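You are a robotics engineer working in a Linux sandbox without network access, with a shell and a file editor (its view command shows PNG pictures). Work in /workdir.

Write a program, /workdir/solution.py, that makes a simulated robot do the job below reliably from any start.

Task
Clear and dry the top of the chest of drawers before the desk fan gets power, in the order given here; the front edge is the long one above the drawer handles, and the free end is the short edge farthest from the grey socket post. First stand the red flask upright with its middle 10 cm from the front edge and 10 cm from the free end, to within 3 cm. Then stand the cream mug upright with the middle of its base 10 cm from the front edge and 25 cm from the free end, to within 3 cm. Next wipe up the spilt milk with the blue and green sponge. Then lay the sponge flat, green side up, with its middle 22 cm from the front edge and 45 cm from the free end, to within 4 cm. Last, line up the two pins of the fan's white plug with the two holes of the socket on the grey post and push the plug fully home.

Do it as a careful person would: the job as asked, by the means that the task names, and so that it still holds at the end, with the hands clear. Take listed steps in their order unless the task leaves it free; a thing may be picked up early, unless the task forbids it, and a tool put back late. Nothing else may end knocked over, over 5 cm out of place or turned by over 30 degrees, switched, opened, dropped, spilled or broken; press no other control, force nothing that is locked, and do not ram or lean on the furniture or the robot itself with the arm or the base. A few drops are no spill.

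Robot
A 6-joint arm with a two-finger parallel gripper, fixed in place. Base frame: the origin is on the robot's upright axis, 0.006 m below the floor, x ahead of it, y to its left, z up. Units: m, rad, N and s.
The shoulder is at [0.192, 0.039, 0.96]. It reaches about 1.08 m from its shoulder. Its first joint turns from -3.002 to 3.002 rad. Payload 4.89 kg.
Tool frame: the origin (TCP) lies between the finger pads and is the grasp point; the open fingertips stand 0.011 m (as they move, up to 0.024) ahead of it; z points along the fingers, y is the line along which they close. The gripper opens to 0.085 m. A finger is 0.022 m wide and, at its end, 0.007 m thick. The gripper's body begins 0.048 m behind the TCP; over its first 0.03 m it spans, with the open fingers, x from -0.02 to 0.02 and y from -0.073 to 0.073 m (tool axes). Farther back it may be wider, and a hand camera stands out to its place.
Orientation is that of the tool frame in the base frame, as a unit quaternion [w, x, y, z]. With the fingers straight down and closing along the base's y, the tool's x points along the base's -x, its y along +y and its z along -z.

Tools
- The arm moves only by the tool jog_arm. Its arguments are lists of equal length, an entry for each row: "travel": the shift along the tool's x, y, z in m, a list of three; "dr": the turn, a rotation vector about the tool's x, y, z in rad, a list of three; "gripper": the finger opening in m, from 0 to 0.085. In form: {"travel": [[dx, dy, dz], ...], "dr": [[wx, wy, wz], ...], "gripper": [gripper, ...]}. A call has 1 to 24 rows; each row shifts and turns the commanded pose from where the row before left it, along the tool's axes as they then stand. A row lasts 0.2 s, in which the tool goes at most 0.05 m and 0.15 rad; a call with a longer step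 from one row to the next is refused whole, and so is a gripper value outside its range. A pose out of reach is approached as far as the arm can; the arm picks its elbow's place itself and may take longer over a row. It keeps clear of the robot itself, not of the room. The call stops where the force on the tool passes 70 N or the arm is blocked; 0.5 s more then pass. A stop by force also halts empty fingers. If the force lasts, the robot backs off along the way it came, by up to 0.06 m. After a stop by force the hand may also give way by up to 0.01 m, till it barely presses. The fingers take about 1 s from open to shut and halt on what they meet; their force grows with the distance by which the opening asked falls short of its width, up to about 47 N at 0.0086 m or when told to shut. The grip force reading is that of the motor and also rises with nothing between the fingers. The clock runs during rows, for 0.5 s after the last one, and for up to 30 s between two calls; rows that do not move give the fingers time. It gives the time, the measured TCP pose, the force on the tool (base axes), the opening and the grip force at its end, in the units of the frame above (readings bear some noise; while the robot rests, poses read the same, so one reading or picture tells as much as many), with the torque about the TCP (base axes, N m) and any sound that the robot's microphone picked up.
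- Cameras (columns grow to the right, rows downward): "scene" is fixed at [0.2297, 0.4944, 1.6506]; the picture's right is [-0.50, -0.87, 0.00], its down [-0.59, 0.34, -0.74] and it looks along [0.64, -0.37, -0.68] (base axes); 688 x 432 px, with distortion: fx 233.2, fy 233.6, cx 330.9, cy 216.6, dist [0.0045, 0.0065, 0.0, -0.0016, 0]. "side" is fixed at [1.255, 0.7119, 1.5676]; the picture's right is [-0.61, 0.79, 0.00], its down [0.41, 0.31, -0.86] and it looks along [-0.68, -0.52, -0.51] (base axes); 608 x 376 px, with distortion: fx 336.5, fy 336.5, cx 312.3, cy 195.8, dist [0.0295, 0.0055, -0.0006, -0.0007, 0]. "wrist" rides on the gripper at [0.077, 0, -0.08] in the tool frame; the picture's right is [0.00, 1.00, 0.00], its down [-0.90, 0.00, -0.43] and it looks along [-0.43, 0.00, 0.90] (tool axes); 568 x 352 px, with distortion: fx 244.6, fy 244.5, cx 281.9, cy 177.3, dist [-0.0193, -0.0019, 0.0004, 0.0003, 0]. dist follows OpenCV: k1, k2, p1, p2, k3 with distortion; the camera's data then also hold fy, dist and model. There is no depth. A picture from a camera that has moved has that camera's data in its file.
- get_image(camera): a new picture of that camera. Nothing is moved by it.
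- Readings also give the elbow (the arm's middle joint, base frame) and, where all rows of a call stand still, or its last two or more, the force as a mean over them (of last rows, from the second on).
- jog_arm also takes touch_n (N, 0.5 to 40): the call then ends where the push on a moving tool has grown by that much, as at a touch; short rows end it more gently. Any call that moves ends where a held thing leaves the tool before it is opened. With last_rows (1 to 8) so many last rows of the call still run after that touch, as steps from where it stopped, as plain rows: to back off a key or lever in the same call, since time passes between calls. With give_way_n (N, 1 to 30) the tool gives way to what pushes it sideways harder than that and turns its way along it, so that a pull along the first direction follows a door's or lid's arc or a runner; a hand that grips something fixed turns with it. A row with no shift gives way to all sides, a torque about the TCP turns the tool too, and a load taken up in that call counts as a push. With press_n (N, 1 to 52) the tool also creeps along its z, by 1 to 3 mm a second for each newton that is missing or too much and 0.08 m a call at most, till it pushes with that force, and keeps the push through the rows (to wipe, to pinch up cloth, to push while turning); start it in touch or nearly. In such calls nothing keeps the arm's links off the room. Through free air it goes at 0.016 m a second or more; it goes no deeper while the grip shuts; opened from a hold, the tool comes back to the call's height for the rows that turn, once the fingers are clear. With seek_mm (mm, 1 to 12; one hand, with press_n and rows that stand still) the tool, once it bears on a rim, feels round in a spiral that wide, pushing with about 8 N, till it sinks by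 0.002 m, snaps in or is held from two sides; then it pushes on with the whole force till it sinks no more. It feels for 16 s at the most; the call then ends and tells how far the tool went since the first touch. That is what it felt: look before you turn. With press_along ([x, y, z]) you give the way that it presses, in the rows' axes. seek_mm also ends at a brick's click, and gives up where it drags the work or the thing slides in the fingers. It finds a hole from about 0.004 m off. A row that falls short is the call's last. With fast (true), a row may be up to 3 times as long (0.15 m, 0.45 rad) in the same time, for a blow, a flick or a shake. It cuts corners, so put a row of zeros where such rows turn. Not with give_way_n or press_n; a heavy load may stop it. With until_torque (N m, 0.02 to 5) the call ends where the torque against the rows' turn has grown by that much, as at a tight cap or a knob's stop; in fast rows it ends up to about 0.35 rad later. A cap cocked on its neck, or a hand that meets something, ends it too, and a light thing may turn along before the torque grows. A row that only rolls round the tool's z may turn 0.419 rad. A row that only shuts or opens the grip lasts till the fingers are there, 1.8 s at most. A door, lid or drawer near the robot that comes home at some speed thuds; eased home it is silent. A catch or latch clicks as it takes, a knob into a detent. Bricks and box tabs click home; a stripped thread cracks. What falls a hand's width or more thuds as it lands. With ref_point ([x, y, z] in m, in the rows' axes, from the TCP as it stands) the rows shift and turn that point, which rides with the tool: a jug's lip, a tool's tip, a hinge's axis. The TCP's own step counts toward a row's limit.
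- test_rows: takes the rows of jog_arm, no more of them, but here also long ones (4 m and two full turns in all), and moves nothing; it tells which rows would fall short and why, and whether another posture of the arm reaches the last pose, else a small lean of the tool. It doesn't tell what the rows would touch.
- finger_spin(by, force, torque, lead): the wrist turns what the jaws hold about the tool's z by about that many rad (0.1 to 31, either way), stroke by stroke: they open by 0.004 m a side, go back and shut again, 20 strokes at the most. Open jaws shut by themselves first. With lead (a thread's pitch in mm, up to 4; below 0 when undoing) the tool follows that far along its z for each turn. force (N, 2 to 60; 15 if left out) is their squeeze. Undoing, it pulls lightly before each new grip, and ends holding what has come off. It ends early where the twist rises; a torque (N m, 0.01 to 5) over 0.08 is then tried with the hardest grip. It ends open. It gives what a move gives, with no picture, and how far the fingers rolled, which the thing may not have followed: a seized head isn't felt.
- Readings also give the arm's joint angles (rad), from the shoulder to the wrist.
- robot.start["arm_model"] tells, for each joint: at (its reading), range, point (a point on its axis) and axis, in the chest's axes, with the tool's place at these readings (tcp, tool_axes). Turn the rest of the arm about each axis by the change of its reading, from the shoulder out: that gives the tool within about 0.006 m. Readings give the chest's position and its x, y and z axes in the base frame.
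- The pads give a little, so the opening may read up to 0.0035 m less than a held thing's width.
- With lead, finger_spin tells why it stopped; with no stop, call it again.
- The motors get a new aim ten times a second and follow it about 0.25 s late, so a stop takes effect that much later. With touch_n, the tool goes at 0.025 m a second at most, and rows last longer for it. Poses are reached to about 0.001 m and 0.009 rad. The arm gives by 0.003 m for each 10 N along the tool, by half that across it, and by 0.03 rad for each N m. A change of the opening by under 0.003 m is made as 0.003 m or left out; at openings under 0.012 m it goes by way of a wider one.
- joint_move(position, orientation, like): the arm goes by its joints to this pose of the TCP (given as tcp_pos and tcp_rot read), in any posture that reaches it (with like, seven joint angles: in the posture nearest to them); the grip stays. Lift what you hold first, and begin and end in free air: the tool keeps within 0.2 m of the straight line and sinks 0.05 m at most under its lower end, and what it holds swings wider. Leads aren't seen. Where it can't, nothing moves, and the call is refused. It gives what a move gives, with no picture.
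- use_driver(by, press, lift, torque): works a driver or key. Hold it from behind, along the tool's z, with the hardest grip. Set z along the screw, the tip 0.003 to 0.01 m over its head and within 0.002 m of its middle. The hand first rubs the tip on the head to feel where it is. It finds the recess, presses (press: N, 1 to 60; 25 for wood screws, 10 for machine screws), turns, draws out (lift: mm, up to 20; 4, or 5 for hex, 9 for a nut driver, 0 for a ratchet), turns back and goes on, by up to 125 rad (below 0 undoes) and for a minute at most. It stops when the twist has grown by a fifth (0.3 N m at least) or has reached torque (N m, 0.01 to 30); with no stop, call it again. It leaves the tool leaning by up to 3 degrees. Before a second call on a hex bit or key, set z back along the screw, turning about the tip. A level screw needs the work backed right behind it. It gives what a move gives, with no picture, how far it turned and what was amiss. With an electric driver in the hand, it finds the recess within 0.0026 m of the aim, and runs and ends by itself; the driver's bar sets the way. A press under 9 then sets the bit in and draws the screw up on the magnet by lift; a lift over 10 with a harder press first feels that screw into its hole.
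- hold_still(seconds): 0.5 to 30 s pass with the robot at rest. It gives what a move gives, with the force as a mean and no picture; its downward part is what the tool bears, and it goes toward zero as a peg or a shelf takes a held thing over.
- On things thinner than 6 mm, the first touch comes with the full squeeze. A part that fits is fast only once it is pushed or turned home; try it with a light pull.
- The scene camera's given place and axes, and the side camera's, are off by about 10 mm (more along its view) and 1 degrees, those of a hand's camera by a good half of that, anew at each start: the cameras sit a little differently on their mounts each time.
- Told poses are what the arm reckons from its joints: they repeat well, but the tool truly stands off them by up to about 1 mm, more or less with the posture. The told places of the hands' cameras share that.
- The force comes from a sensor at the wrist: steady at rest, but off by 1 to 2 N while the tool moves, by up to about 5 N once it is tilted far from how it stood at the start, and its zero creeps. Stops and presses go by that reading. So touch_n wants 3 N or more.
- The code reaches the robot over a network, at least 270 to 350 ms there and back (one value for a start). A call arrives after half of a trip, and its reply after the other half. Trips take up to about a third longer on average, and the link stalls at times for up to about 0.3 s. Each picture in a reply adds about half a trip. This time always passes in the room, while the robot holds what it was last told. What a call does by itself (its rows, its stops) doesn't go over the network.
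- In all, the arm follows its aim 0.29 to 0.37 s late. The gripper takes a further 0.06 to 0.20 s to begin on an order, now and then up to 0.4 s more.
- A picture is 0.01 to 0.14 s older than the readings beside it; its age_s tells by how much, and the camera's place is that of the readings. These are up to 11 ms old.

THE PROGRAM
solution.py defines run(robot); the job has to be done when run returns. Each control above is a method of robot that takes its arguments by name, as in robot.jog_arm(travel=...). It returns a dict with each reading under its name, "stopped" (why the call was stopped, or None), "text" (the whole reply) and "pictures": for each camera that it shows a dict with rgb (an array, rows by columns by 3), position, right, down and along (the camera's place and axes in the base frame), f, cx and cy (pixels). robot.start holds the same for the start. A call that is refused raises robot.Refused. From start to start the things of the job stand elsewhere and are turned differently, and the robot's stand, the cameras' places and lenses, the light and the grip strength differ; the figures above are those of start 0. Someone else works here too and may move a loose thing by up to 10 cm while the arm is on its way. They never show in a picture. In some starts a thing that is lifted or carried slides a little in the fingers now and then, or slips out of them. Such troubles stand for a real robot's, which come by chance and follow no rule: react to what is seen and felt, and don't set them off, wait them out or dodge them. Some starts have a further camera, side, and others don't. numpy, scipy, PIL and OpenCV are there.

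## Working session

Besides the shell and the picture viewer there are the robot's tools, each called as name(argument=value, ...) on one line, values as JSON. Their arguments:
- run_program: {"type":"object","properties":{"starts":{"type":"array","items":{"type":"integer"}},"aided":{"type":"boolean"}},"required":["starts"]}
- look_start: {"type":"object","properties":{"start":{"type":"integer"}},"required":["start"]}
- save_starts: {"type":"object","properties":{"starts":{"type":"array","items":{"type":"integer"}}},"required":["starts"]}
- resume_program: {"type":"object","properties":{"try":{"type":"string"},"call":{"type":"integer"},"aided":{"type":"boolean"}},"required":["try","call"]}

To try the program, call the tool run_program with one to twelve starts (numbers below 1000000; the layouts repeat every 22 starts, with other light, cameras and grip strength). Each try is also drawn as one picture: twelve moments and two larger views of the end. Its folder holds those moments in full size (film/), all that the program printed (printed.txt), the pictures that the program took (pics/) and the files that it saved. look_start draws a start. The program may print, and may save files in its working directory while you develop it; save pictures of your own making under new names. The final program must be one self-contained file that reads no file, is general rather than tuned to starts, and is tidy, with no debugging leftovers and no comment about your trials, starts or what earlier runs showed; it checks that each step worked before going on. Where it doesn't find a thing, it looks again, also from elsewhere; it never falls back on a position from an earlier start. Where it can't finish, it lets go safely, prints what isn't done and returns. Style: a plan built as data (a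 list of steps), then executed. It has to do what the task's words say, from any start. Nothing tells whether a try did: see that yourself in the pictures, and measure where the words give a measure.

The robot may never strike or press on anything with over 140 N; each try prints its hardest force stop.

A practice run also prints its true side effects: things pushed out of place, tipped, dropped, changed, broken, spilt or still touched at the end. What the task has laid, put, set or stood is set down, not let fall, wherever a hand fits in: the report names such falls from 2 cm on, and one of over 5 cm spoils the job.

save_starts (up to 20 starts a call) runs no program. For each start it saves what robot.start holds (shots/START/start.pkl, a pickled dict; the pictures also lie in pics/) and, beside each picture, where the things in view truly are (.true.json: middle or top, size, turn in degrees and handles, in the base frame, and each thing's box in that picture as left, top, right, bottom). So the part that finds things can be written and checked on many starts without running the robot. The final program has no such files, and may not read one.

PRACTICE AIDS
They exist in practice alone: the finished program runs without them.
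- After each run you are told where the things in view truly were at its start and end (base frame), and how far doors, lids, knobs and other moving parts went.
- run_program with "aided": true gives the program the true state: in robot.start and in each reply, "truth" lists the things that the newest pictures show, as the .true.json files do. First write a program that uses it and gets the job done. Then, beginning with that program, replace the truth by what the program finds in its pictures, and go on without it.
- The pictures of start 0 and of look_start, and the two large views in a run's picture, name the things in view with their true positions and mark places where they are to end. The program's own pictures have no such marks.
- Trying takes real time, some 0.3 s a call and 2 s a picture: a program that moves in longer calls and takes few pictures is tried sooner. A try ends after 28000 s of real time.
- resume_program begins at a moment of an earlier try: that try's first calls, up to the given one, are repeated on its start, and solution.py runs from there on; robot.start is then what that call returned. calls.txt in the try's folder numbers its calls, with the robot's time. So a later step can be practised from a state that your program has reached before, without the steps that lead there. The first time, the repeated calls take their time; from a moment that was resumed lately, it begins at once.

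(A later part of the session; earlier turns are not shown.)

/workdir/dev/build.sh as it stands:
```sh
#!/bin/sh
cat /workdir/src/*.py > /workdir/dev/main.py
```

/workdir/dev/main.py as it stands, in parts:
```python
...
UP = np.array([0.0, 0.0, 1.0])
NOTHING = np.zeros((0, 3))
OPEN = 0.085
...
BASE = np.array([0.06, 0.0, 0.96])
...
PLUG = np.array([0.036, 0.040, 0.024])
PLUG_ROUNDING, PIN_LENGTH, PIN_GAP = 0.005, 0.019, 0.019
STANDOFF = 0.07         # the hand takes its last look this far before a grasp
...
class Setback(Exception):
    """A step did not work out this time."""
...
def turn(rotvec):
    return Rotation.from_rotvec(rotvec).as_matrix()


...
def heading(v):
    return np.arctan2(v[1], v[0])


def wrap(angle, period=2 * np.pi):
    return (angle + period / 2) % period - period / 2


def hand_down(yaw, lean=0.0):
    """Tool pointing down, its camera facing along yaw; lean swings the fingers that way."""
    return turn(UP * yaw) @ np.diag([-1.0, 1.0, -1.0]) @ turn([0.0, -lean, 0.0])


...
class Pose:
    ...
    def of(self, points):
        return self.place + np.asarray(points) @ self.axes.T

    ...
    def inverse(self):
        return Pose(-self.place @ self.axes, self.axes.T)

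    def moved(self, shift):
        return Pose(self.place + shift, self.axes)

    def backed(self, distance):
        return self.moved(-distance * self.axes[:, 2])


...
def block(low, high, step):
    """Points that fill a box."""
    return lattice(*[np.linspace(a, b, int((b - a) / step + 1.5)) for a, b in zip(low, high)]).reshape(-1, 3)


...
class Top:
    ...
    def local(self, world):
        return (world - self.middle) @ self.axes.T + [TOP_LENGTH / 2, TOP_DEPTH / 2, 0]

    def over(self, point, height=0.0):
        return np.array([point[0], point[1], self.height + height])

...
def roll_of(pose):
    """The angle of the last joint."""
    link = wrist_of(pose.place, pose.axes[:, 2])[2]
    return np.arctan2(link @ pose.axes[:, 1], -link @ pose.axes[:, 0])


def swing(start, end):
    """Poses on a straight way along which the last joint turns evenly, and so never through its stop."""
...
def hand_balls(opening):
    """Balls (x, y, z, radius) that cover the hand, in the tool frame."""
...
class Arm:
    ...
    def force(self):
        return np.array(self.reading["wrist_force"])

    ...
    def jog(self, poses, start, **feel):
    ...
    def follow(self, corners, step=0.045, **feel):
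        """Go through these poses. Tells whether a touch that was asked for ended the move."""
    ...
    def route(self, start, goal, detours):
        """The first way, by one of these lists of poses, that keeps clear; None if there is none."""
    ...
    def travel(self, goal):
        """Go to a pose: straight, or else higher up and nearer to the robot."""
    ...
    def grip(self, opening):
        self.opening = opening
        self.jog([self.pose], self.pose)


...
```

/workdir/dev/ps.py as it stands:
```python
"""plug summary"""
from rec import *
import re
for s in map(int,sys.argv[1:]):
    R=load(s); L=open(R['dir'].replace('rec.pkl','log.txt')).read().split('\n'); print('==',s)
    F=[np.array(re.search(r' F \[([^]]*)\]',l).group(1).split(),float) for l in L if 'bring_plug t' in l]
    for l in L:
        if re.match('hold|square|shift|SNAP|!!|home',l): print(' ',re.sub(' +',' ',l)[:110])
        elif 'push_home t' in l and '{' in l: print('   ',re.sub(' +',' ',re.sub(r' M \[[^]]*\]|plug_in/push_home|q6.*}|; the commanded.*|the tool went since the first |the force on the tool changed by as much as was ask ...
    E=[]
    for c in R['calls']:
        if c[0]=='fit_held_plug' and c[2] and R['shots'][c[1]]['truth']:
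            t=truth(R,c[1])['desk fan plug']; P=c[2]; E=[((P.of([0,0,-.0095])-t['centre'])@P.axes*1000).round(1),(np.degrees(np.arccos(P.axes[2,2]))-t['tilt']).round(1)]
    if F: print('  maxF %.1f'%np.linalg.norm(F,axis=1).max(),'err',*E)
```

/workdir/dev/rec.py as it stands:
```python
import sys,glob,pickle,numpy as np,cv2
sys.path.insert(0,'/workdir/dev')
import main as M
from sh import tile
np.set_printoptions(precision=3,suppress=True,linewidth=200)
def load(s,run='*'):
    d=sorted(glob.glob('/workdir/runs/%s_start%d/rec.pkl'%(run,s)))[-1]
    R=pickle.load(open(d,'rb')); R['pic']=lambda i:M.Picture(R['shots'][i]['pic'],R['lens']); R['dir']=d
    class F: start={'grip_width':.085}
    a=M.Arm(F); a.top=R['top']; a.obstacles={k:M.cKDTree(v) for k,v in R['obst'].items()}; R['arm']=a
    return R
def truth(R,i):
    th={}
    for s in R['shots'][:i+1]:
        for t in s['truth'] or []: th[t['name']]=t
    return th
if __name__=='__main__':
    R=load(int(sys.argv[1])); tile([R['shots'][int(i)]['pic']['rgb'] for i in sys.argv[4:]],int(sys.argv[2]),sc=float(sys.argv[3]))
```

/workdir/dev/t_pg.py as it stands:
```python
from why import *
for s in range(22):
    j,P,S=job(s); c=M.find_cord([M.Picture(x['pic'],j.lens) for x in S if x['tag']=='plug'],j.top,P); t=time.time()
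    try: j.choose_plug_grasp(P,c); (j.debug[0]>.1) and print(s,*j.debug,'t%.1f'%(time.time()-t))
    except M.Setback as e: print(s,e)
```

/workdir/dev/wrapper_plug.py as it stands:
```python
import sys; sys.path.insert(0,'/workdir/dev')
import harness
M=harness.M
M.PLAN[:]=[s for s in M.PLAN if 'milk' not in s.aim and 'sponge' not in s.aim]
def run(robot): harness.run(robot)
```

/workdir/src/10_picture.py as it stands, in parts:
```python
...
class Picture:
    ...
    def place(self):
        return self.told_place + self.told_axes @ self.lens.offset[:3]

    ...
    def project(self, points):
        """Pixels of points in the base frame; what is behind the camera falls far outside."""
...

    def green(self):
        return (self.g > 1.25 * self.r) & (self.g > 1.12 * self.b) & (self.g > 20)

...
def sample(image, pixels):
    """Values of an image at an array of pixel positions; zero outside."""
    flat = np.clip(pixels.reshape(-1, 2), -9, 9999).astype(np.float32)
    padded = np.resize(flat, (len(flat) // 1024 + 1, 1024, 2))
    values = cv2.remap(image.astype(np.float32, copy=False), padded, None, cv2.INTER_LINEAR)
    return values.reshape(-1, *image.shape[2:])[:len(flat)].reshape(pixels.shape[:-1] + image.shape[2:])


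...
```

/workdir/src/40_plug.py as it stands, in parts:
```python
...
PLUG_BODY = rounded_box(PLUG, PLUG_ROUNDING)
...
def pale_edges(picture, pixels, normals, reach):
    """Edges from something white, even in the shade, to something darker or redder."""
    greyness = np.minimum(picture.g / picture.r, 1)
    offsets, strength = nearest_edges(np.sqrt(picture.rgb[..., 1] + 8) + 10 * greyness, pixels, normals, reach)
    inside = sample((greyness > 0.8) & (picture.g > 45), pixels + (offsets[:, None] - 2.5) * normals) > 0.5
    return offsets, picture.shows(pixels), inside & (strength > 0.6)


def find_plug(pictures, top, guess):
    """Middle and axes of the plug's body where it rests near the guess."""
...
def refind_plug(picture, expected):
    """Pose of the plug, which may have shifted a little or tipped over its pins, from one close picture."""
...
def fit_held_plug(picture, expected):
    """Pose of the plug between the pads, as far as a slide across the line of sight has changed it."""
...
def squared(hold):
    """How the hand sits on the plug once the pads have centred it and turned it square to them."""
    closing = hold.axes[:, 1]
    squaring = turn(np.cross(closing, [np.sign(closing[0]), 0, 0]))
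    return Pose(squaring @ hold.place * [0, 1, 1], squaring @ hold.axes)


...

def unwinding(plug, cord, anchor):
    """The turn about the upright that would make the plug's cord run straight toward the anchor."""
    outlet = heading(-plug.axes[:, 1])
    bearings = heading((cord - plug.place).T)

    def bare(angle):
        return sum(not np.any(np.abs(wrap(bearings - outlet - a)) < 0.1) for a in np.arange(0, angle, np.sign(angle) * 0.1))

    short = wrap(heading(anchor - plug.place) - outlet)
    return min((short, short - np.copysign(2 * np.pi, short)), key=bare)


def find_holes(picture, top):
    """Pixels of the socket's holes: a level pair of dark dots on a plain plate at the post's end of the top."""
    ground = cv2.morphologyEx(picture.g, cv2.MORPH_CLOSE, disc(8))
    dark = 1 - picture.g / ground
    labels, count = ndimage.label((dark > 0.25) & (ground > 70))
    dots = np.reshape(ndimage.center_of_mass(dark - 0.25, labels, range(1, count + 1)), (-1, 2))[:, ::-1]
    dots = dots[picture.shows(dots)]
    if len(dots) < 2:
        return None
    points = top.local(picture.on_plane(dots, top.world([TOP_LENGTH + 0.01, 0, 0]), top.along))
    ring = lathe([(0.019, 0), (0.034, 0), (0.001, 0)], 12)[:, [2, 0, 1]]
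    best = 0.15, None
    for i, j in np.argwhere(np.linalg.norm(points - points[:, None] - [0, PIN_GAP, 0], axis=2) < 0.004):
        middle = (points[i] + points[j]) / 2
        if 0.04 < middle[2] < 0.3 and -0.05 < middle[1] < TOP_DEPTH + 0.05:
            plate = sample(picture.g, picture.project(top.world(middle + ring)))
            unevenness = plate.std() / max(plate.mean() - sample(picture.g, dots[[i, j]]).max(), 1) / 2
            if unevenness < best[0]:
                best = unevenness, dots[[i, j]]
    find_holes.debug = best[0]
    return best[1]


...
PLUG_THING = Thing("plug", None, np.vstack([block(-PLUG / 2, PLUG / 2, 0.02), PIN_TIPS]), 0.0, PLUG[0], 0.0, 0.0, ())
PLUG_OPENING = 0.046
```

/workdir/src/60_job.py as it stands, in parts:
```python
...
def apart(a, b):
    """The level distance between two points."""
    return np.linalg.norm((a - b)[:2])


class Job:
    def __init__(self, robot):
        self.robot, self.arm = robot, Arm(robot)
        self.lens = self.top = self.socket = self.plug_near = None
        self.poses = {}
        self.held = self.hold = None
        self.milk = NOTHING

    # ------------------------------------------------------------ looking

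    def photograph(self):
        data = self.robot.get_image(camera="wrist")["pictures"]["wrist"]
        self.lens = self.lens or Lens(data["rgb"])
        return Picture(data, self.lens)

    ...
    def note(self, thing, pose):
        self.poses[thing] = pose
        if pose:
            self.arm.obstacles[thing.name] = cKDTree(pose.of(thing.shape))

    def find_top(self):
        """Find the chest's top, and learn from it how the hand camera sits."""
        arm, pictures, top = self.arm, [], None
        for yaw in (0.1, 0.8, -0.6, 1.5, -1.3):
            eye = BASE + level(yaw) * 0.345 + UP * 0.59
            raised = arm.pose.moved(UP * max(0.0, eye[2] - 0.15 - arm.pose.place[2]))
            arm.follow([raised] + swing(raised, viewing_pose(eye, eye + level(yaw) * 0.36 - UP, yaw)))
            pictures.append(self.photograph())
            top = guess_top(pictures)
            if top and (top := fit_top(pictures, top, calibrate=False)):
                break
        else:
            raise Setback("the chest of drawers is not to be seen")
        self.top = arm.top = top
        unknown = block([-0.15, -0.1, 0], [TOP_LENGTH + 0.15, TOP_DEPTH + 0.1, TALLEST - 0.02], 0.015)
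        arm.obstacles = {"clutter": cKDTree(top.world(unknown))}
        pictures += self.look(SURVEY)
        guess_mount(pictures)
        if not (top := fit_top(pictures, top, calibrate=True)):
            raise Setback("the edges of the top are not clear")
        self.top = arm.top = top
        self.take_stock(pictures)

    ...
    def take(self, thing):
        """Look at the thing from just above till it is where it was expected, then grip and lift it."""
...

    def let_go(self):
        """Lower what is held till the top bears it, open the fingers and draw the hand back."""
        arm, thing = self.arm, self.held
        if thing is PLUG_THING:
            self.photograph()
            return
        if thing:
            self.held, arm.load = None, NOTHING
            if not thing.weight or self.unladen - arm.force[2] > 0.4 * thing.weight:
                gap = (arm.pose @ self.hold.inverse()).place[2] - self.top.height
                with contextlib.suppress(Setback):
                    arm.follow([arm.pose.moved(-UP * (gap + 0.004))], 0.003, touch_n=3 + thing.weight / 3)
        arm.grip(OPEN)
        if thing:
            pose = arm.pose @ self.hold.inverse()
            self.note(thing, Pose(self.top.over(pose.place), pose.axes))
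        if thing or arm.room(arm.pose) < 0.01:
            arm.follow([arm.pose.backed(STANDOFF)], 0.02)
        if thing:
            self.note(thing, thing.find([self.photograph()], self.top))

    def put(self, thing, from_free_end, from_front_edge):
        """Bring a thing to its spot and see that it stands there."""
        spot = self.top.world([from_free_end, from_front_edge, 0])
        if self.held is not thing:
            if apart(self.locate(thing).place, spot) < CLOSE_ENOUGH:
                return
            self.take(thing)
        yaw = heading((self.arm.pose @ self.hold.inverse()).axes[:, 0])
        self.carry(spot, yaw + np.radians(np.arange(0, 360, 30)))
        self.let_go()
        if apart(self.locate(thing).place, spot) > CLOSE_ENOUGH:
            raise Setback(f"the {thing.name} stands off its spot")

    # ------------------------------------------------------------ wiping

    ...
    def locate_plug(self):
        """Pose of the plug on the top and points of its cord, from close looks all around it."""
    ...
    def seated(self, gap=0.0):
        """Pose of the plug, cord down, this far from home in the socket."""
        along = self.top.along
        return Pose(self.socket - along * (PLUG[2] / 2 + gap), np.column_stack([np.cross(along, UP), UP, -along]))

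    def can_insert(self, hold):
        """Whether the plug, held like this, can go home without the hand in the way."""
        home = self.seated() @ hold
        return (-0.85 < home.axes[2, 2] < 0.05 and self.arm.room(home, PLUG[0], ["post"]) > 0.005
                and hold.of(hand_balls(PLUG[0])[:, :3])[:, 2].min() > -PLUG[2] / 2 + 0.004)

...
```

View /workdir/pics/m1.png

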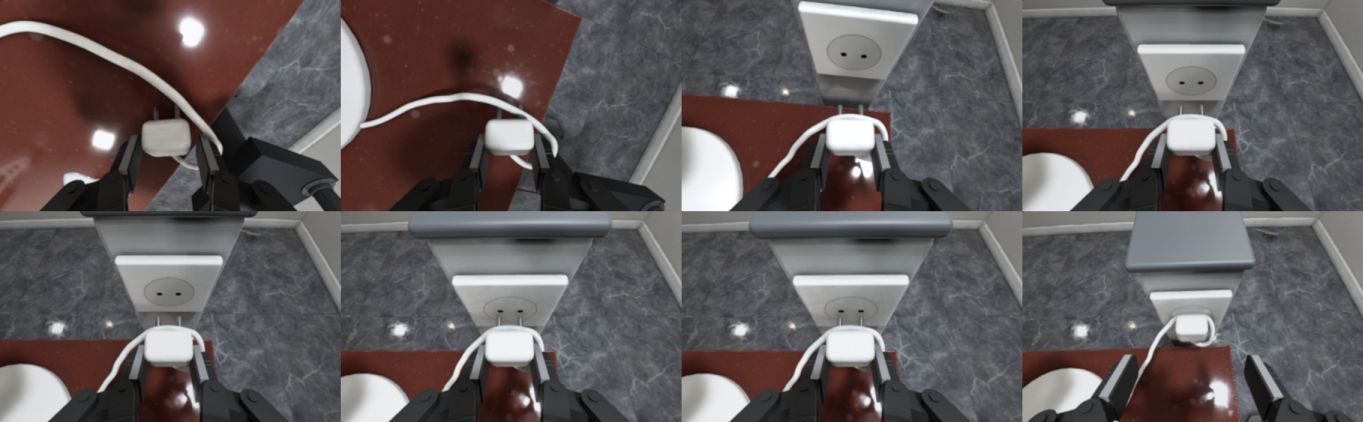

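```bash
cd /workdir && python3 - <<'E'
p='src/40_plug.py'; s=open(p).read()
a=s.index('def unwinding('); b=s.index('def find_holes(')
s=s[:a]+'''def unwinding(plug, cord, anchor):
    """The turn about the upright that makes the plug's cord run straight toward the anchor.

    That is the long way round if the cord lies that way around the plug.
    """
    outlet = heading(-plug.axes[:, 1])
    bearings = heading((cord - plug.place).T)
    short = wrap(heading(anchor - plug.place) - outlet)
    long = short - np.copysign(2 * np.pi, short)
    covered = [np.any(np.abs(wrap(bearings - outlet - angle)) < 0.1) for angle in np.linspace(0, long, 40)]
    unwinding.debug = np.mean(covered)
    return long if np.mean(covered) > 0.55 else short


'''+s[b:]
open(p,'w').write(s)

p='src/60_job.py'; s=open(p).read()
a=s.index('    def can_insert(')
s=s[:a]+'''    def leaves_loop(self, start, end, plug_turn):
        """Whether the wrist goes the wrong way round between two poses that should turn the plug by so much."""
        return abs(roll_of(start) - roll_of(end) - plug_turn) > np.pi

    def can_insert(self, grasp, hold):
        """Whether the plug, taken like this, can go into the socket without the hand or the cord in the way."""
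        home = self.seated() @ hold
        return (-0.85 < home.axes[2, 2] < 0 and self.arm.room(home, PLUG[0], ["post"]) > 0.005
                and hold.of(hand_balls(PLUG[0])[:, :3])[:, 2].min() > -PLUG[2] / 2 + 0.003
                and not self.leaves_loop(grasp, home, self.slack_turn + 1.2 * self.top.post_side))

    def parking_pose(self, grasp, hold):
        """Pose of the tool that stands the plug in the open, with its cord unwound; None if there is none."""
        spot = self.top.over(self.socket - 0.18 * self.top.along - 0.02 * self.top.back, PLUG[2] / 2 + PIN_LENGTH)
        for yaw in sorted(np.radians(np.arange(-120, 121, 15)), key=lambda a: abs(a + np.clip(self.slack_turn, -1, 1))):
            pose = Pose(spot, turn(UP * (self.top.yaw + np.pi / 2 + yaw))) @ hold
            if (not self.leaves_loop(grasp, pose, self.slack_turn + yaw)
                    and min(self.arm.room(pose.backed(d), PLUG_OPENING) for d in (0, STANDOFF)) > 0.003):
                return pose
        return None

    def choose_plug_grasp(self, plug, cord):
        """Pose and opening to take the plug by its sides, clear of post and cord; if possible, ready to go in."""
        best = np.inf, None
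        for yaw, lean, shift, cant, skew in itertools.product(
                (-90, 90), range(-60, 61, 10), (0, 0.008, -0.008), (0, 8, -8, 16, -16, 24, -24), (0, 10, -10, 20, -20)):
            axes = hand_down(np.radians(yaw), np.radians(lean))
            cost = abs(shift) * 60 + abs(axes[1, 2] + 0.38) / 2 + (np.hypot(cant, skew / 1.5) / 12) ** 1.5
            if cost > best[0]:
                continue
            aim = np.array([0, shift, 0.002 - 0.0002 * abs(cant)])
            grasp = plug @ Pose(aim, turn(UP * np.radians(skew)) @ axes @ turn([np.radians(cant), 0, 0])).backed(0.016)
            opening = PLUG_OPENING + 0.0003 * (abs(skew) + abs(cant) / 2)
            room = min(self.arm.room(grasp.backed(d), opening) for d in (0, 0.03, STANDOFF))
            if room < 0.002 or grasp.of(hand_balls(PLUG[0])[:, :3])[:, 2].min() < self.top.height + 0.007:
                continue
            x, y, z = np.abs(grasp.inverse().of(cord) + [0, 0, 0.1]).T
            pinched = np.sum((x < 0.012) & (y < opening / 2 + 0.005) & (z < 0.123))
            brushed = np.sum((x < 0.025) & (y < 0.07) & (z < 0.09))
            cost += 150 * max(0.012 - room, 0) + np.sqrt(pinched) / 2 + np.sqrt(brushed) / 8
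            hold = squared(plug.inverse() @ grasp)
            if cost < best[0] and not self.can_insert(grasp, hold):
                cost += 2 if self.parking_pose(grasp, hold) else np.inf
            if cost < best[0]:
                best = cost, (grasp, opening)
                self.debug = round(cost, 2), round(np.degrees(self.slack_turn)), unwinding.debug, '|', yaw, lean, cant, skew, shift, round(room, 3), pinched, brushed, 'q6', round(roll_of(grasp), 1), 'park' * (not self.can_insert(grasp, hold))
        if not best[1]:
            raise Setback("there is no room to take the plug")
        return best[1]

    def take_plug(self):
        """Grip the plug by its sides. Tells whether it sits so that it can go into the socket."""
        arm = self.arm
        plug, cord = self.locate_plug()
        fan = arm.obstacles["clutter"]
        self.slack_turn = unwinding(plug, cord, fan.data[fan.query(plug.place)[1]])
        grasp, opening = self.choose_plug_grasp(plug, cord)
        LOG('hold', *self.debug, np.round(find_plug.debug, 2))
        arm.obstacles["cord"] = cKDTree(np.vstack([cord, plug.of(PLUG_THING.shape)]))
        arm.grip(opening)
        arm.travel(grasp.backed(STANDOFF))
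        del arm.obstacles["cord"]
        picture = self.photograph()
        LOG('last look', sample(picture.grey(), picture.project(plug.of(PLUG_BODY * 0.85))).mean())
        if sample(picture.grey(), picture.project(plug.of(PLUG_BODY * 0.85))).mean() < 0.9:
            raise Setback("the plug has moved")
        arm.follow([grasp.backed(0.04)], 0.01)
        if arm.follow([grasp], touch_n=6):
            raise Setback("the fingers met something on their way to the plug")
        plug = refind_plug(self.photograph(), plug) or plug
        self.held, self.hold, self.plug_way = PLUG_THING, plug.inverse() @ arm.pose, [arm.pose]
        arm.grip(0.0)
        LOG('square', np.degrees(np.arccos(abs(self.hold.axes[0, 1]))).round(), arm.width, self.hold.place, self.hold.axes[:, 2].round(2), max(refind_plug.debug))
        if arm.width < PLUG[0] - 0.004:
            raise Setback("the fingers did not close on the plug")
        square = arm.width < PLUG[0] + 0.0015
        self.hold = squared(self.hold) if square else self.hold
        return square and self.can_insert(arm.pose, self.hold)

    def check_plug_hold(self):
        """Make sure that the plug is still between the pads, and see whether it has slid."""
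        if abs(self.arm.width - PLUG[0]) > 0.002:
            raise Setback("the plug has slipped in the fingers")
        plug = fit_held_plug(self.photograph(), self.arm.pose @ self.hold.inverse())
        LOG('held', *fit_held_plug.debug)
        if not plug:
            raise Setback("the plug has turned in the fingers")
        self.hold = plug.inverse() @ self.arm.pose

    def bring_plug(self, goal):
        """Take the plug to a pose of the tool, without far detours that would stretch the cord."""
        arm = self.arm
        start = arm.pose.backed(0.015).moved(UP * 0.008)
        straight = swing(start, goal)
        shifts = sorted(block([-0.12, -0.03, -0.03], [0.03, 0.06, 0.06], 0.03) @ self.top.axes, key=np.linalg.norm)
        turns = straight[len(straight) // 2].axes, start.axes, goal.axes
        detours = [[Pose((start.place + goal.place) / 2 + shift, axes)] for shift in shifts for axes in turns]
        detours += [[start.moved(shift), goal.moved(shift)] for shift in shifts if shift[2] >= 0]
        arm.load = self.hold.inverse().of(PLUG_THING.shape)
        poses = arm.route(start, goal, [[]] + detours)
        if not poses:
            raise Setback("there is no free way for the plug")
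        poses.insert(0, start)
        for first in range(0, len(poses), 4):
            arm.follow(poses[first:first + 4], 0.02)
            self.plug_way += poses[first:first + 4]
            self.photograph()

    def release_plug(self):
        self.held, self.arm.load = None, NOTHING
        self.arm.grip(max(self.arm.width, PLUG[0]) + 0.014)
        self.withdraw()

    def put_plug_back(self):
        """Take the plug back along the way it came, unless it has left the fingers."""
        if self.arm.width > PLUG[2] - 0.004:
            with contextlib.suppress(Setback):
                self.arm.follow(self.plug_way[:0:-1], 0.02)
                self.arm.follow(self.plug_way[:1], 0.004, touch_n=3)
        self.release_plug()

    def park_plug(self):
        """Stand the plug on its pins where it is easy to take."""
        pose = self.parking_pose(self.arm.pose, self.hold)
        if not pose:
            raise Setback("there is no room to stand the plug")
        self.bring_plug(pose.moved(UP * 0.02))
        self.arm.follow([pose.moved(-UP * 0.001)], 0.003, touch_n=3)
        self.plug_near = (pose @ self.hold.inverse()).place
        self.release_plug()

    def press_in(self, **feel):
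        """Push toward the socket. Tells whether the plug was heard to snap home."""
        arm = self.arm
        arm.jog([arm.pose] * 14, arm.pose, press_along=(self.top.along @ arm.pose.axes).tolist(), **feel)
        return "snap" in arm.reading["text"]

    def insert_plug(self):
        """Line the pins up with the holes, push them in and let go. Tells whether the plug has snapped home."""
        arm = self.arm
        for _ in range(3):
            if self.take_plug():
                break
            self.park_plug()
        else:
            raise Setback("the plug can't be taken so that it fits the socket")
        self.bring_plug(self.seated(PIN_LENGTH + 0.025) @ self.hold)
        for search in (5, 10):
            arm.follow([self.seated(PIN_LENGTH + 0.01) @ self.hold], 0.01)
            self.check_plug_hold()
            arm.follow([self.seated(PIN_LENGTH + 0.004) @ self.hold], 0.01)
            LOG('home', self.top.local((self.seated() @ self.hold).place))
            arm.follow([self.seated(PIN_LENGTH - 0.008) @ self.hold], 0.002, touch_n=4)
            snapped = self.press_in(press_n=45, seek_mm=search)
            if snapped or ((self.seated() @ self.hold).place - arm.pose.place) @ self.top.along < PIN_LENGTH / 2:
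                snapped = snapped or self.press_in(press_n=52, give_way_n=2)
                self.release_plug()
                return snapped
        raise Setback("the pins did not find the holes")

    def push_plug_home(self):
        """Push on the plug's back with the shut fingers, till it snaps or is felt to be home."""
        arm, along = self.arm, self.top.along
        arm.grip(0.0)
        corner = arm.pose.of([np.copysign(0.011, along @ arm.pose.axes[:, 0]), 0, 0.024])
        home = arm.pose.moved(self.socket - along * PLUG[2] - corner)
        for _ in range(3):
            arm.follow([home.moved(-along * 0.025)], 0.015)
            if not arm.follow([home.moved(along * 0.005)], 0.003, touch_n=4):
                raise Setback("the plug has come out of the socket")
            gap = (home.place - arm.pose.place) @ along
            if self.press_in(press_n=52, give_way_n=2) or gap < 0.002:
                self.withdraw()
                return
        raise Setback("the plug does not go fully home")

    def plug_in(self):
        if not self.insert_plug():
            self.push_plug_home()
        if find_holes(self.photograph(), self.top) is not None:
            raise Setback("the plug has come out of the socket")


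'''
s=s.replace('''        if thing is PLUG_THING:
            self.photograph()
            return
        if thing:
            self.held, arm.load = None, NOTHING
            if not thing.weight or self.unladen - arm.force[2] > 0.4 * thing.weight:
                gap = (arm.pose @ self.hold.inverse()).place[2] - self.top.height
                with contextlib.suppress(Setback):
                    arm.follow([arm.pose.moved(-UP * (gap + 0.004))], 0.003, touch_n=3 + thing.weight / 3)
        arm.grip(OPEN)
        if thing:
            pose = arm.pose @ self.hold.inverse()
            self.note(thing, Pose(self.top.over(pose.place), pose.axes))
        if thing or arm.room(arm.pose) < 0.01:
            arm.follow([arm.pose.backed(STANDOFF)], 0.02)
        if thing:
            self.note(thing, thing.find([self.photograph()], self.top))
''','''        self.held, arm.load = None, NOTHING
        if not thing.weight or self.unladen - arm.force[2] > 0.4 * thing.weight:
            gap = (arm.pose @ self.hold.inverse()).place[2] - self.top.height
            with contextlib.suppress(Setback):
                arm.follow([arm.pose.moved(-UP * (gap + 0.004))], 0.003, touch_n=3 + thing.weight / 3)
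        arm.grip(OPEN)
        pose = arm.pose @ self.hold.inverse()
        self.note(thing, Pose(self.top.over(pose.place), pose.axes))
        self.withdraw()
        self.note(thing, thing.find([self.photograph()], self.top))

    def withdraw(self):
        """Draw the hand back along its fingers, and open them once there is room."""
        arm = self.arm
        poses = [arm.pose.backed(STANDOFF + extra) for extra in (0, 0.03, 0.06, 0.09)]
        arm.follow([max(poses, key=lambda pose: min(arm.room(pose, OPEN), 0.005))], 0.015)
        if arm.opening < OPEN:
            arm.grip(OPEN)

    def let_go(self):
        """Free the hand, whatever it was doing."""
        if self.held is PLUG_THING:
            self.put_plug_back()
        elif self.held:
            self.set_down()
        elif self.top and (self.arm.opening < OPEN or self.arm.room(self.arm.pose) < 0.01):
            self.withdraw()
''').replace('''    def let_go(self):
        """Lower what''','''    def set_down(self):
        """Lower what''').replace('''        self.let_go()
        if apart(''','''        self.set_down()
        if apart(''').replace('''        self.milk = NOTHING

''','''        self.unladen = self.slack_turn = 0.0
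        self.milk = NOTHING
        self.plug_way = []

''',1).replace('''            raised = arm.pose.moved(UP * max(0.0, eye[2] - 0.15 - arm.pose.place[2]))
            arm.follow([raised] + swing(''','''            ahead = Pose(BASE, turn(-UP * heading(arm.pose.place - BASE) / 2)) @ arm.pose.moved(-BASE)
            raised = ahead.moved(UP * max(0.0, eye[2] - 0.15 - ahead.place[2]))
            arm.follow([ahead, raised] + swing(''')
open(p,'w').write(s)
p='src/10_picture.py'; s=open(p).read()
s=s.replace('''    def green(self):''','''    def grey(self):
        """White things, also where they lie in the shade."""
        return (self.g > 0.8 * self.r) & (self.g > 45)

    def green(self):'''); open(p,'w').write(s)
p='src/40_plug.py'; s=open(p).read(); s=s.replace("sample((greyness > 0.8) & (picture.g > 45), pixels","sample(picture.grey(), pixels"); open(p,'w').write(s)
p='dev/ps.py'; s=open(p).read(); s=s.replace("'hold|square|shift|SNAP|!!|home'","'hold|square|held|last|!!|home'").replace("'push_home t' in l and '{' in l","('press_in t' in l or 'push_plug_home t' in l) and '{' in l").replace("plug_in/push_home|","plug_in/\\\\S*|stopped in row.*|").replace("\\\\S","\\S"); open(p,'w').write(s)
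p='dev/t_pg.py'; s=open(p).read(); s=s.replace("t=time.time()","t=time.time(); f=j.arm.obstacles['clutter']; j.slack_turn=M.unwinding(P,c,f.data[f.query(P.place)[1]])",1).replace("(j.debug[0]>.1) and ",""); open(p,'w').write(s)
E
sh dev/build.sh; cp dev/wrapper_plug.py solution.py; cd dev; python3 t_pg.py
```

```text
0 0.02 77 0.2 | -90 20 0 0 0 0.04 0 0 q6 -0.2  t1.1
1 2.67 277 0.9 | 90 0 0 0 -0.008 0.027 0 0 q6 0.4 park t3.8
2 1.01 -79 0.15 | 90 -10 0 0 -0.008 0.009 0 0 q6 0.6  t2.2
3 1.42 -104 0.15 | 90 -40 -8 -10 0.008 0.018 0 0 q6 0.1  t1.7
4 0.13 107 0.375 | -90 40 0 0 0 0.024 0 0 q6 0.4  t1.2
5 0.02 129 0.1 | -90 20 0 0 0 0.041 0 0 q6 1.2  t1.2
6 0.65 161 0.15 | -90 10 -8 0 0 0.038 0 0 q6 1.9  t1.7
7 1.53 -64 0.175 | 90 -10 -8 -10 -0.008 0.011 0 0 q6 1.0  t2.6
8 2.45 229 1.0 | -90 10 8 0 -0.008 0.04 7 0 q6 2.9  t2.1
9 1.64 -97 0.15 | 90 -40 -8 -10 0.008 0.017 0 3 q6 0.1  t2.0
10 5.24 25 0.2 | 90 -60 -16 -20 0 0.007 0 0 q6 2.5 park t4.2
11 0.02 72 0.05 | -90 20 0 0 0 0.043 0 0 q6 0.4  t1.0
12 2.58 229 1.0 | 90 -10 0 0 -0.008 0.044 0 0 q6 0.2 park t3.4
13 2.8 210 1.0 | -90 10 -8 10 -0.008 0.006 0 14 q6 2.9  t2.5
14 2.76 -38 0.375 | 90 10 0 0 -0.008 0.014 0 0 q6 1.0 park t3.3
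15 1.64 -7 0.175 | -90 10 16 0 0 0.013 0 0 q6 -1.6  t2.5
16 0.61 -98 0.15 | 90 -50 0 -10 0 0.024 0 0 q6 0.3  t1.2
17 0.02 40 0.05 | -90 20 0 0 0 0.044 0 0 q6 -0.3  t1.2
18 0.02 59 0.125 | -90 20 0 0 0 0.043 0 0 q6 0.2  t1.1
19 5.63 205 0.975 | -90 20 -24 20 0 0.011 16 0 q6 1.6  t5.4
20 0.02 -42 0.075 | -90 20 0 0 0 0.027 0 0 q6 -1.8  t1.4
21 0.02 73 0.125 | -90 20 0 0 0 0.044 0 0 q6 0.4  t1.1
```

```bash
cd /workdir && sed -i 's/np.mean(covered) > 0.55/np.mean(covered) > 0.6/' src/40_plug.py && sh dev/build.sh
```

```text
(no output)
```

run_program(starts=[1,12,14,19,7,8,13], aided=true)

```text
start 1: the program ran to its end; ended at 255 s after 116 calls; force stops 0; side effects: sponge was laid on the spill, not wiped over it; picture: runs/019_start1/film.png
truly, at the start (base frame, m): vacuum flask middle [0.628, 0.11, 1.04], turned -61.0 degrees; chest top top [0.619, -0.129, 0.914], turned -95.0 degrees; mug middle [0.607, -0.178, 0.961], turned 175.0 degrees; sponge middle [0.629, -0.02, 0.93]; desk fan plug middle [0.423, -0.431, 0.934], turned -178.0 degrees; socket middle [0.419, -0.577, 1.044], turned 175.0 degrees; desk fan vanes middle [0.71, -0.388, 1.179], turned to -0.0 degrees (shut 0.0, open 180.0)
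truly, at the end (base frame, m): vacuum flask middle [0.509, 0.222, 1.04], turned -61.0 degrees; chest top top [0.619, -0.129, 0.914], turned -95.0 degrees; mug middle [0.481, 0.064, 0.961], turned -153.0 degrees; sponge middle [0.629, -0.02, 0.93]; desk fan plug middle [0.404, -0.38, 0.932], turned -46.0 degrees; socket middle [0.419, -0.577, 1.044], turned 175.0 degrees; desk fan cord middle [0.455, -0.441, 0.921]; desk fan middle [0.67, -0.399, 1.113], turned 105.0 degrees; desk fan vanes middle [0.71, -0.388, 1.179], turned to -0.0 degrees (shut 0.0, open 180.0); desk fan speed dial middle [0.738, -0.38, 0.961], turned to 0.0 degrees (shut 0.0, open 120.0); top chest drawer middle [0.544, -0.123, 0.776], slid to -0.0 (shut 0.0, open 0.381)
truly, parts that move: desk fan vanes turns from 0 (shut) to 180 (open) degrees: -0 at the start, -0 to -0 on the way, -0 at the end; spray bottle trigger turns from 0 (shut) to 20 (open) degrees: -0 at the start, -0 to -0 on the way, -0 at the end; desk fan speed dial turns from 0 (shut) to 120 (open) degrees: 0 at the start, 0 to 0 on the way, 0 at the end; top chest drawer slides from 0 (shut) to 381 (open) mm: -0 at the start, -0 to -0 on the way, -0 at the end; second chest drawer slides from 0 (shut) to 381 (open) mm: 0 at the start, 0 to 0 on the way, 0 at the end
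Setback in trying to plug in the fan: there is no room to take the plug
Not done: plug in the fan

start 12: the program ran to its end; ended at 319 s after 150 calls; force stops 0; side effects: sponge was laid on the spill, not wiped over it; picture: runs/019_start12/film.png
truly, at the start (base frame, m): vacuum flask middle [0.576, 0.046, 1.039], turned -82.0 degrees; chest top top [0.639, -0.081, 0.912], turned -91.0 degrees; mug middle [0.612, -0.08, 0.96], turned 179.0 degrees; sponge middle [0.759, -0.009, 0.929]; desk fan plug middle [0.438, -0.312, 0.934], turned -157.0 degrees; socket middle [0.468, -0.54, 1.042], turned 179.0 degrees; flask cup middle [0.577, 0.046, 1.144], turned -82.0 degrees; desk fan cord middle [0.47, -0.324, 0.941]; desk fan vanes middle [0.746, -0.333, 1.177], turned to -0.0 degrees (shut 0.0, open 180.0); desk fan middle [0.707, -0.347, 1.112], turned 109.0 degrees
truly, at the end (base frame, m): vacuum flask middle [0.51, 0.263, 1.039], turned -52.0 degrees; chest top top [0.639, -0.081, 0.912], turned -91.0 degrees; mug middle [0.49, 0.103, 0.96], turned -150.0 degrees; sponge middle [0.759, -0.009, 0.929]; desk fan plug middle [0.468, -0.526, 1.042], turned 179.0 degrees; socket middle [0.468, -0.54, 1.042], turned 179.0 degrees; desk fan cord middle [0.552, -0.442, 0.959]; desk fan middle [0.707, -0.347, 1.112], turned 109.0 degrees; desk fan vanes middle [0.746, -0.333, 1.177], turned to -0.0 degrees (shut 0.0, open 180.0); desk fan speed dial middle [0.773, -0.324, 0.96], turned to 0.0 degrees (shut 0.0, open 120.0)
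truly, parts that move: desk fan vanes turns from 0 (shut) to 180 (open) degrees: -0 at the start, -0 to -0 on the way, -0 at the end; spray bottle trigger turns from 0 (shut) to 20 (open) degrees: -0 at the start, -0 to -0 on the way, -0 at the end; desk fan speed dial turns from 0 (shut) to 120 (open) degrees: 0 at the start, 0 to 0 on the way, 0 at the end; top chest drawer slides from 0 (shut) to 381 (open) mm: -0 at the start, -0 to -0 on the way, -0 at the end; second chest drawer slides from 0 (shut) to 381 (open) mm: 0 at the start, 0 to 0 on the way, 0 at the end
All done.

start 14: the program ran to its end; ended at 249 s after 109 calls; force stops 0; side effects: sponge was laid on the spill, not wiped over it; picture: runs/019_start14/film.png
truly, at the start (base frame, m): vacuum flask middle [0.493, -0.025, 1.038], turned -116.0 degrees; chest top top [0.686, -0.087, 0.912], turned -90.0 degrees; mug middle [0.499, -0.275, 0.959], turned 180.0 degrees; sponge middle [0.667, 0.044, 0.928]; desk fan plug middle [0.501, -0.491, 0.933], turned 158.0 degrees; socket middle [0.523, -0.549, 1.042], turned 180.0 degrees; flask cup middle [0.493, -0.025, 1.144], turned -116.0 degrees; desk fan vanes middle [0.798, -0.337, 1.177], turned to -0.0 degrees (shut 0.0, open 180.0); desk fan cord middle [0.58, -0.414, 0.953]
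truly, at the end (base frame, m): vacuum flask middle [0.548, 0.255, 1.038], turned -85.0 degrees; chest top top [0.686, -0.087, 0.912], turned -90.0 degrees; mug middle [0.532, 0.096, 0.959], turned -150.0 degrees; sponge middle [0.667, 0.044, 0.928]; desk fan plug middle [0.485, -0.421, 0.933], turned 147.0 degrees; socket middle [0.523, -0.549, 1.042], turned 180.0 degrees; desk fan cord middle [0.58, -0.406, 0.961]; desk fan middle [0.759, -0.352, 1.111], turned 110.0 degrees; desk fan vanes middle [0.798, -0.337, 1.177], turned to -0.0 degrees (shut 0.0, open 180.0); desk fan speed dial middle [0.825, -0.328, 0.959], turned to 0.0 degrees (shut 0.0, open 120.0); top chest drawer middle [0.612, -0.086, 0.774], slid to -0.0 (shut 0.0, open 0.381)
truly, parts that move: desk fan vanes turns from 0 (shut) to 180 (open) degrees: -0 at the start, -0 to -0 on the way, -0 at the end; spray bottle trigger turns from 0 (shut) to 20 (open) degrees: -0 at the start, -0 to -0 on the way, -0 at the end; desk fan speed dial turns from 0 (shut) to 120 (open) degrees: 0 at the start, 0 to 0 on the way, 0 at the end; top chest drawer slides from 0 (shut) to 381 (open) mm: -0 at the start, -0 to -0 on the way, -0 at the end; second chest drawer slides from 0 (shut) to 381 (open) mm: 0 at the start, 0 to 0 on the way, 0 at the end
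Setback in trying to plug in the fan: the plug is not to be seen on the top
Not done: plug in the fan

start 19: the program ran to its end; ended at 227 s after 95 calls; force stops 0; side effects: sponge was laid on the spill, not wiped over it; picture: runs/019_start19/film.png
truly, at the start (base frame, m): vacuum flask middle [0.516, 0.079, 1.053], turned 56.0 degrees; chest top top [0.655, -0.149, 0.927], turned -97.0 degrees; mug middle [0.475, -0.312, 0.974], turned 173.0 degrees; sponge middle [0.783, -0.11, 0.943]; desk fan plug middle [0.47, -0.506, 0.948], turned -83.0 degrees; socket middle [0.44, -0.59, 1.057], turned 173.0 degrees
truly, at the end (base frame, m): vacuum flask middle [0.555, 0.208, 1.053], turned 86.0 degrees; chest top top [0.655, -0.149, 0.927], turned -97.0 degrees; mug middle [0.521, 0.05, 0.974], turned -156.0 degrees; sponge middle [0.783, -0.11, 0.943]; desk fan plug middle [0.467, -0.508, 0.947], turned -94.0 degrees; socket middle [0.44, -0.59, 1.057], turned 173.0 degrees; desk fan cord middle [0.505, -0.495, 0.951]; desk fan middle [0.697, -0.42, 1.126], turned 103.0 degrees; desk fan speed dial middle [0.765, -0.404, 0.974], turned to 0.0 degrees (shut 0.0, open 120.0); desk fan vanes middle [0.738, -0.41, 1.192], turned to -0.0 degrees (shut 0.0, open 180.0); top chest drawer middle [0.581, -0.14, 0.789], slid to -0.0 (shut 0.0, open 0.381)
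truly, parts that move: spray bottle trigger turns from 0 (shut) to 20 (open) degrees: -0 at the start, -0 to -0 on the way, -0 at the end; desk fan vanes turns from 0 (shut) to 180 (open) degrees: -0 at the start, -0 to -0 on the way, -0 at the end; desk fan speed dial turns from 0 (shut) to 120 (open) degrees: 0 at the start, 0 to 0 on the way, 0 at the end; top chest drawer slides from 0 (shut) to 381 (open) mm: -0 at the start, -0 to -0 on the way, -0 at the end; second chest drawer slides from 0 (shut) to 381 (open) mm: 0 at the start, 0 to 0 on the way, 0 at the end
Setback in trying to plug in the fan: the fingers did not close on the plug
Not done: plug in the fan

start 7: the program ran to its end; ended at 245 s after 108 calls; force stops 0; side effects: sponge was laid on the spill, not wiped over it; picture: runs/019_start7/film.png
truly, at the start (base frame, m): vacuum flask middle [0.657, 0.129, 1.05], turned -87.0 degrees; chest top top [0.71, -0.005, 0.923], turned -85.0 degrees; mug middle [0.569, -0.211, 0.971], turned -175.0 degrees; sponge middle [0.844, -0.006, 0.939]; desk fan plug middle [0.623, -0.395, 0.945], turned 174.0 degrees; socket middle [0.588, -0.48, 1.053], turned -175.0 degrees; flask cup middle [0.657, 0.129, 1.155], turned -87.0 degrees
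truly, at the end (base frame, m): vacuum flask middle [0.546, 0.324, 1.05], turned -57.0 degrees; chest top top [0.71, -0.005, 0.923], turned -85.0 degrees; mug middle [0.545, 0.162, 0.971], turned -141.0 degrees; sponge middle [0.844, -0.006, 0.939]; desk fan plug middle [0.52, -0.356, 0.944], turned 132.0 degrees; socket middle [0.588, -0.48, 1.053], turned -175.0 degrees; desk fan cord middle [0.593, -0.256, 0.965]; desk fan middle [0.806, -0.262, 1.123], turned 115.0 degrees; desk fan vanes middle [0.844, -0.245, 1.188], turned to -0.0 degrees (shut 0.0, open 180.0); desk fan speed dial middle [0.87, -0.233, 0.97], turned to 0.0 degrees (shut 0.0, open 120.0); top chest drawer middle [0.636, -0.011, 0.786], slid to -0.0 (shut 0.0, open 0.381)
truly, parts that move: desk fan vanes turns from 0 (shut) to 180 (open) degrees: -0 at the start, -0 to -0 on the way, -0 at the end; spray bottle trigger turns from 0 (shut) to 20 (open) degrees: -0 at the start, -0 to -0 on the way, -0 at the end; desk fan speed dial turns from 0 (shut) to 120 (open) degrees: 0 at the start, 0 to 0 on the way, 0 at the end; top chest drawer slides from 0 (shut) to 381 (open) mm: -0 at the start, -0 to -0 on the way, -0 at the end; second chest drawer slides from 0 (shut) to 381 (open) mm: 0 at the start, 0 to 0 on the way, 0 at the end
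Setback in trying to plug in the fan: the plug is not to be seen on the top
Not done: plug in the fan

start 8: the program ran to its end; ended at 256 s after 125 calls; force stops 0; side effects: sponge was laid on the spill, not wiped over it; picture: runs/019_start8/film.png
truly, at the start (base frame, m): vacuum flask middle [0.583, 0.179, 1.053], turned 77.0 degrees; chest top top [0.659, 0.066, 0.927], turned -85.0 degrees; mug middle [0.482, -0.144, 0.974], turned -175.0 degrees; sponge middle [0.76, 0.178, 0.943]; desk fan plug middle [0.468, -0.242, 0.948], turned -127.0 degrees; socket middle [0.542, -0.411, 1.057], turned -175.0 degrees; flask cup middle [0.583, 0.179, 1.159], turned 77.0 degrees; spray bottle trigger middle [0.735, 0.347, 1.152], turned to -0.0 degrees (shut 0.0, open 20.0); spray bottle middle [0.744, 0.312, 1.062], turned -75.0 degrees
truly, at the end (base frame, m): vacuum flask middle [0.491, 0.391, 1.053], turned 107.0 degrees; chest top top [0.659, 0.066, 0.927], turned -85.0 degrees; mug middle [0.495, 0.226, 0.974], turned -115.0 degrees; sponge middle [0.76, 0.178, 0.943]; desk fan plug middle [0.54, -0.397, 1.057], turned -175.0 degrees; socket middle [0.542, -0.411, 1.057], turned -175.0 degrees; desk fan cord middle [0.596, -0.31, 0.951]; desk fan middle [0.757, -0.191, 1.126], turned 115.0 degrees; desk fan vanes middle [0.795, -0.173, 1.192], turned to -0.0 degrees (shut 0.0, open 180.0); desk fan speed dial middle [0.821, -0.161, 0.974], turned to 0.0 degrees (shut 0.0, open 120.0)
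truly, parts that move: spray bottle trigger turns from 0 (shut) to 20 (open) degrees: -0 at the start, -0 to -0 on the way, -0 at the end; desk fan vanes turns from 0 (shut) to 180 (open) degrees: -0 at the start, -0 to -0 on the way, -0 at the end; desk fan speed dial turns from 0 (shut) to 120 (open) degrees: 0 at the start, 0 to 0 on the way, 0 at the end; top chest drawer slides from 0 (shut) to 381 (open) mm: -0 at the start, -0 to -0 on the way, -0 at the end; second chest drawer slides from 0 (shut) to 381 (open) mm: 0 at the start, 0 to 0 on the way, 0 at the end
All done.

start 13: the program ran to its end; ended at 390 s after 192 calls; force stops 0; side effects: sponge was laid on the spill, not wiped over it; picture: runs/019_start13/film.png
truly, at the start (base frame, m): vacuum flask middle [0.658, -0.048, 1.037], turned 55.0 degrees; chest top top [0.697, -0.075, 0.911], turned -97.0 degrees; mug middle [0.517, -0.238, 0.958], turned 173.0 degrees; sponge middle [0.836, -0.044, 0.927]; desk fan plug middle [0.48, -0.318, 0.932], turned -135.0 degrees; socket middle [0.482, -0.516, 1.041], turned 173.0 degrees; flask cup middle [0.658, -0.048, 1.143], turned 55.0 degrees; spray bottle trigger middle [0.83, 0.184, 1.136], turned to -0.0 degrees (shut 0.0, open 20.0)
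truly, at the end (base frame, m): vacuum flask middle [0.6, 0.278, 1.037], turned 85.0 degrees; chest top top [0.697, -0.075, 0.911], turned -97.0 degrees; mug middle [0.567, 0.125, 0.958], turned -157.0 degrees; sponge middle [0.836, -0.044, 0.927]; desk fan plug middle [0.484, -0.502, 1.041], turned 173.0 degrees; socket middle [0.482, -0.516, 1.041], turned 173.0 degrees; desk fan cord middle [0.561, -0.408, 0.97]; desk fan middle [0.739, -0.346, 1.11], turned 103.0 degrees; desk fan vanes middle [0.779, -0.337, 1.176], turned to -0.0 degrees (shut 0.0, open 180.0); desk fan speed dial middle [0.807, -0.33, 0.958], turned to 0.0 degrees (shut 0.0, open 120.0)
truly, parts that move: spray bottle trigger turns from 0 (shut) to 20 (open) degrees: -0 at the start, -0 to -0 on the way, -0 at the end; desk fan vanes turns from 0 (shut) to 180 (open) degrees: -0 at the start, -0 to -0 on the way, -0 at the end; desk fan speed dial turns from 0 (shut) to 120 (open) degrees: 0 at the start, 0 to 0 on the way, 0 at the end; top chest drawer slides from 0 (shut) to 381 (open) mm: -0 at the start, -0 to -0 on the way, -0 at the end; second chest drawer slides from 0 (shut) to 381 (open) mm: 0 at the start, 0 to 0 on the way, 0 at the end
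Setback in trying to stand the flask at its spot: the flask has slipped in the fingers
All done.
```

```bash
cd /workdir/dev && python3 ps.py 1 12 14 19 7 8 13
```

```text
== 1
  hold 2.92 277 0.9 | 90 0 0 0 -0.008 0.026 0 4 q6 0.4 park [0.81 1.11]
  last look 1.0
  square 4.0 0.036 [-0.0034 -0.0055 0.0194] [ 0.07 -0.06 -1. ] 0.89
  !! Setback in trying to plug in the fan: there is no room to take the plug
  !! Not done: plug in the fan
  maxF 1.5 err
== 12
  hold 2.58 229 1.0 | 90 -10 0 0 -0.008 0.046 0 0 q6 0.2 park [0.85 1.1 ]
  last look 1.0
  square 6.0 0.0364 [0.0022 0.0056 0.0237] [-0.06 -0.4 -0.91] 0.89
  hold 0.99 159 0.175 | -90 30 -8 10 0 0.028 0 1 q6 1.2 [0.92 1.17]
  last look 1.0
  square 16.0 0.036 [-0.0044 0.01 0.0151] [ 0.24 -0.47 -0.85] 0.9
  held 0.9 0.8
  home [0.8658 0.0757 0.1418]
    145 t308 [0.8565 0.0745 0.1418] F [-3.9 4.4 -6.6] g 0.036 50 ['touch: [-0.0014, -0.005, -0.0001]', '
    146 t312 [0.8666 0.0751 0.1408] F [-4.2 49.1 -7.8] g 0.036 51 ['heard: snap']
  !! All done.
  maxF 7.9 err [-0.  -0.3  0.2] 3.1
== 14
  hold 2.76 -43 0.1 | 90 10 0 0 -0.008 0.013 0 0 q6 1.0 park [0.94 1.05]
  last look 1.0
  square 0.0 0.036 [-0.0002 -0.0107 0.018 ] [-0. 0.18 -0.98] 0.55
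  !! Setback in trying to plug in the fan: the plug is not to be seen on the top
  !! Not done: plug in the fan
  maxF 1.3 err
== 19
  hold 5.06 212 0.925 | -90 20 -24 20 0 0.013 10 0 q6 1.6 [0.86 1.13]
  last look 1.0
  square 49.0 0.0311 [-0.0142 0.0038 0.0086] [ 0.71 0.02 -0.71] 0.73
  !! Setback in trying to plug in the fan: the fingers did not close on the plug
  !! Not done: plug in the fan
== 7
  hold 2.06 -48 0.15 | 90 -10 -8 -20 -0.008 0.015 0 0 q6 1.1 [0.94 1.13]
  last look 1.0
  square 22.0 0.0384 [ 0.0028 -0.0072 0.0166] [-0.19 -0.09 -0.98] 0.9
  !! Setback in trying to plug in the fan: the plug is not to be seen on the top
  !! Not done: plug in the fan
  maxF 1.6 err
== 8
  hold 3.12 229 1.0 | -90 10 0 10 -0.008 0.044 18 0 q6 2.8 [0.88 1.09]
  last look 1.0
  square 10.0 0.036 [-0.0014 -0.0023 0.0187] [ 0.08 -0.24 -0.97] 0.81
  held 0.71 -1.0
  home [0.8606 0.0772 0.1267]
    121 t250 [0.861 0.0778 0.1259] F [3.5 4.6 1.4] g 0.036 47 ['touch: [0.0019, -0.0135, 0.0]', 'heard: snap', '
  !! All done.
  maxF 4.2 err [-0.6 -1.8 -0.7] -0.9
== 13
  !! Setback in trying to stand the flask at its spot: the flask has slipped in the fingers
  hold 3.36 209 1.0 | -90 10 -8 10 -0.008 0.01 4 27 q6 2.9 [0.91 1.15]
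  last look 1.0
  square 8.0 0.0384 [-0.0037 0.0093 0.0197] [ 0.15 -0.62 -0.77] 0.98
  hold 1.28 140 0.2 | -90 50 -8 10 0 0.032 0 5 q6 1.5 [0.93 1.11]
  last look 1.0
  square 16.0 0.04 [-0.0049 0.0144 0.011 ] [ 0.25 -0.71 -0.65] 0.91
  hold 0.89 129 0.2 | -90 50 0 10 0 0.034 0 5 q6 1.4 [0.95 1.12]
  last look 1.0
  square 11.0 0.036 [-0.0034 0.0155 0.0129] [ 0.13 -0.75 -0.64] 0.94
  held 0.78 0.5
  home [0.8682 0.076 0.1461]
    188 t384 [0.8689 0.0762 0.1472] F [-0.9 5.7 -1.8] g 0.036 45 ['touch: [-0.0025, -0.0209, 0.0011]', 'heard: snap', '
  !! All done.
  maxF 2.6 err [-0.5 -0.8  2.5] -5.7
```

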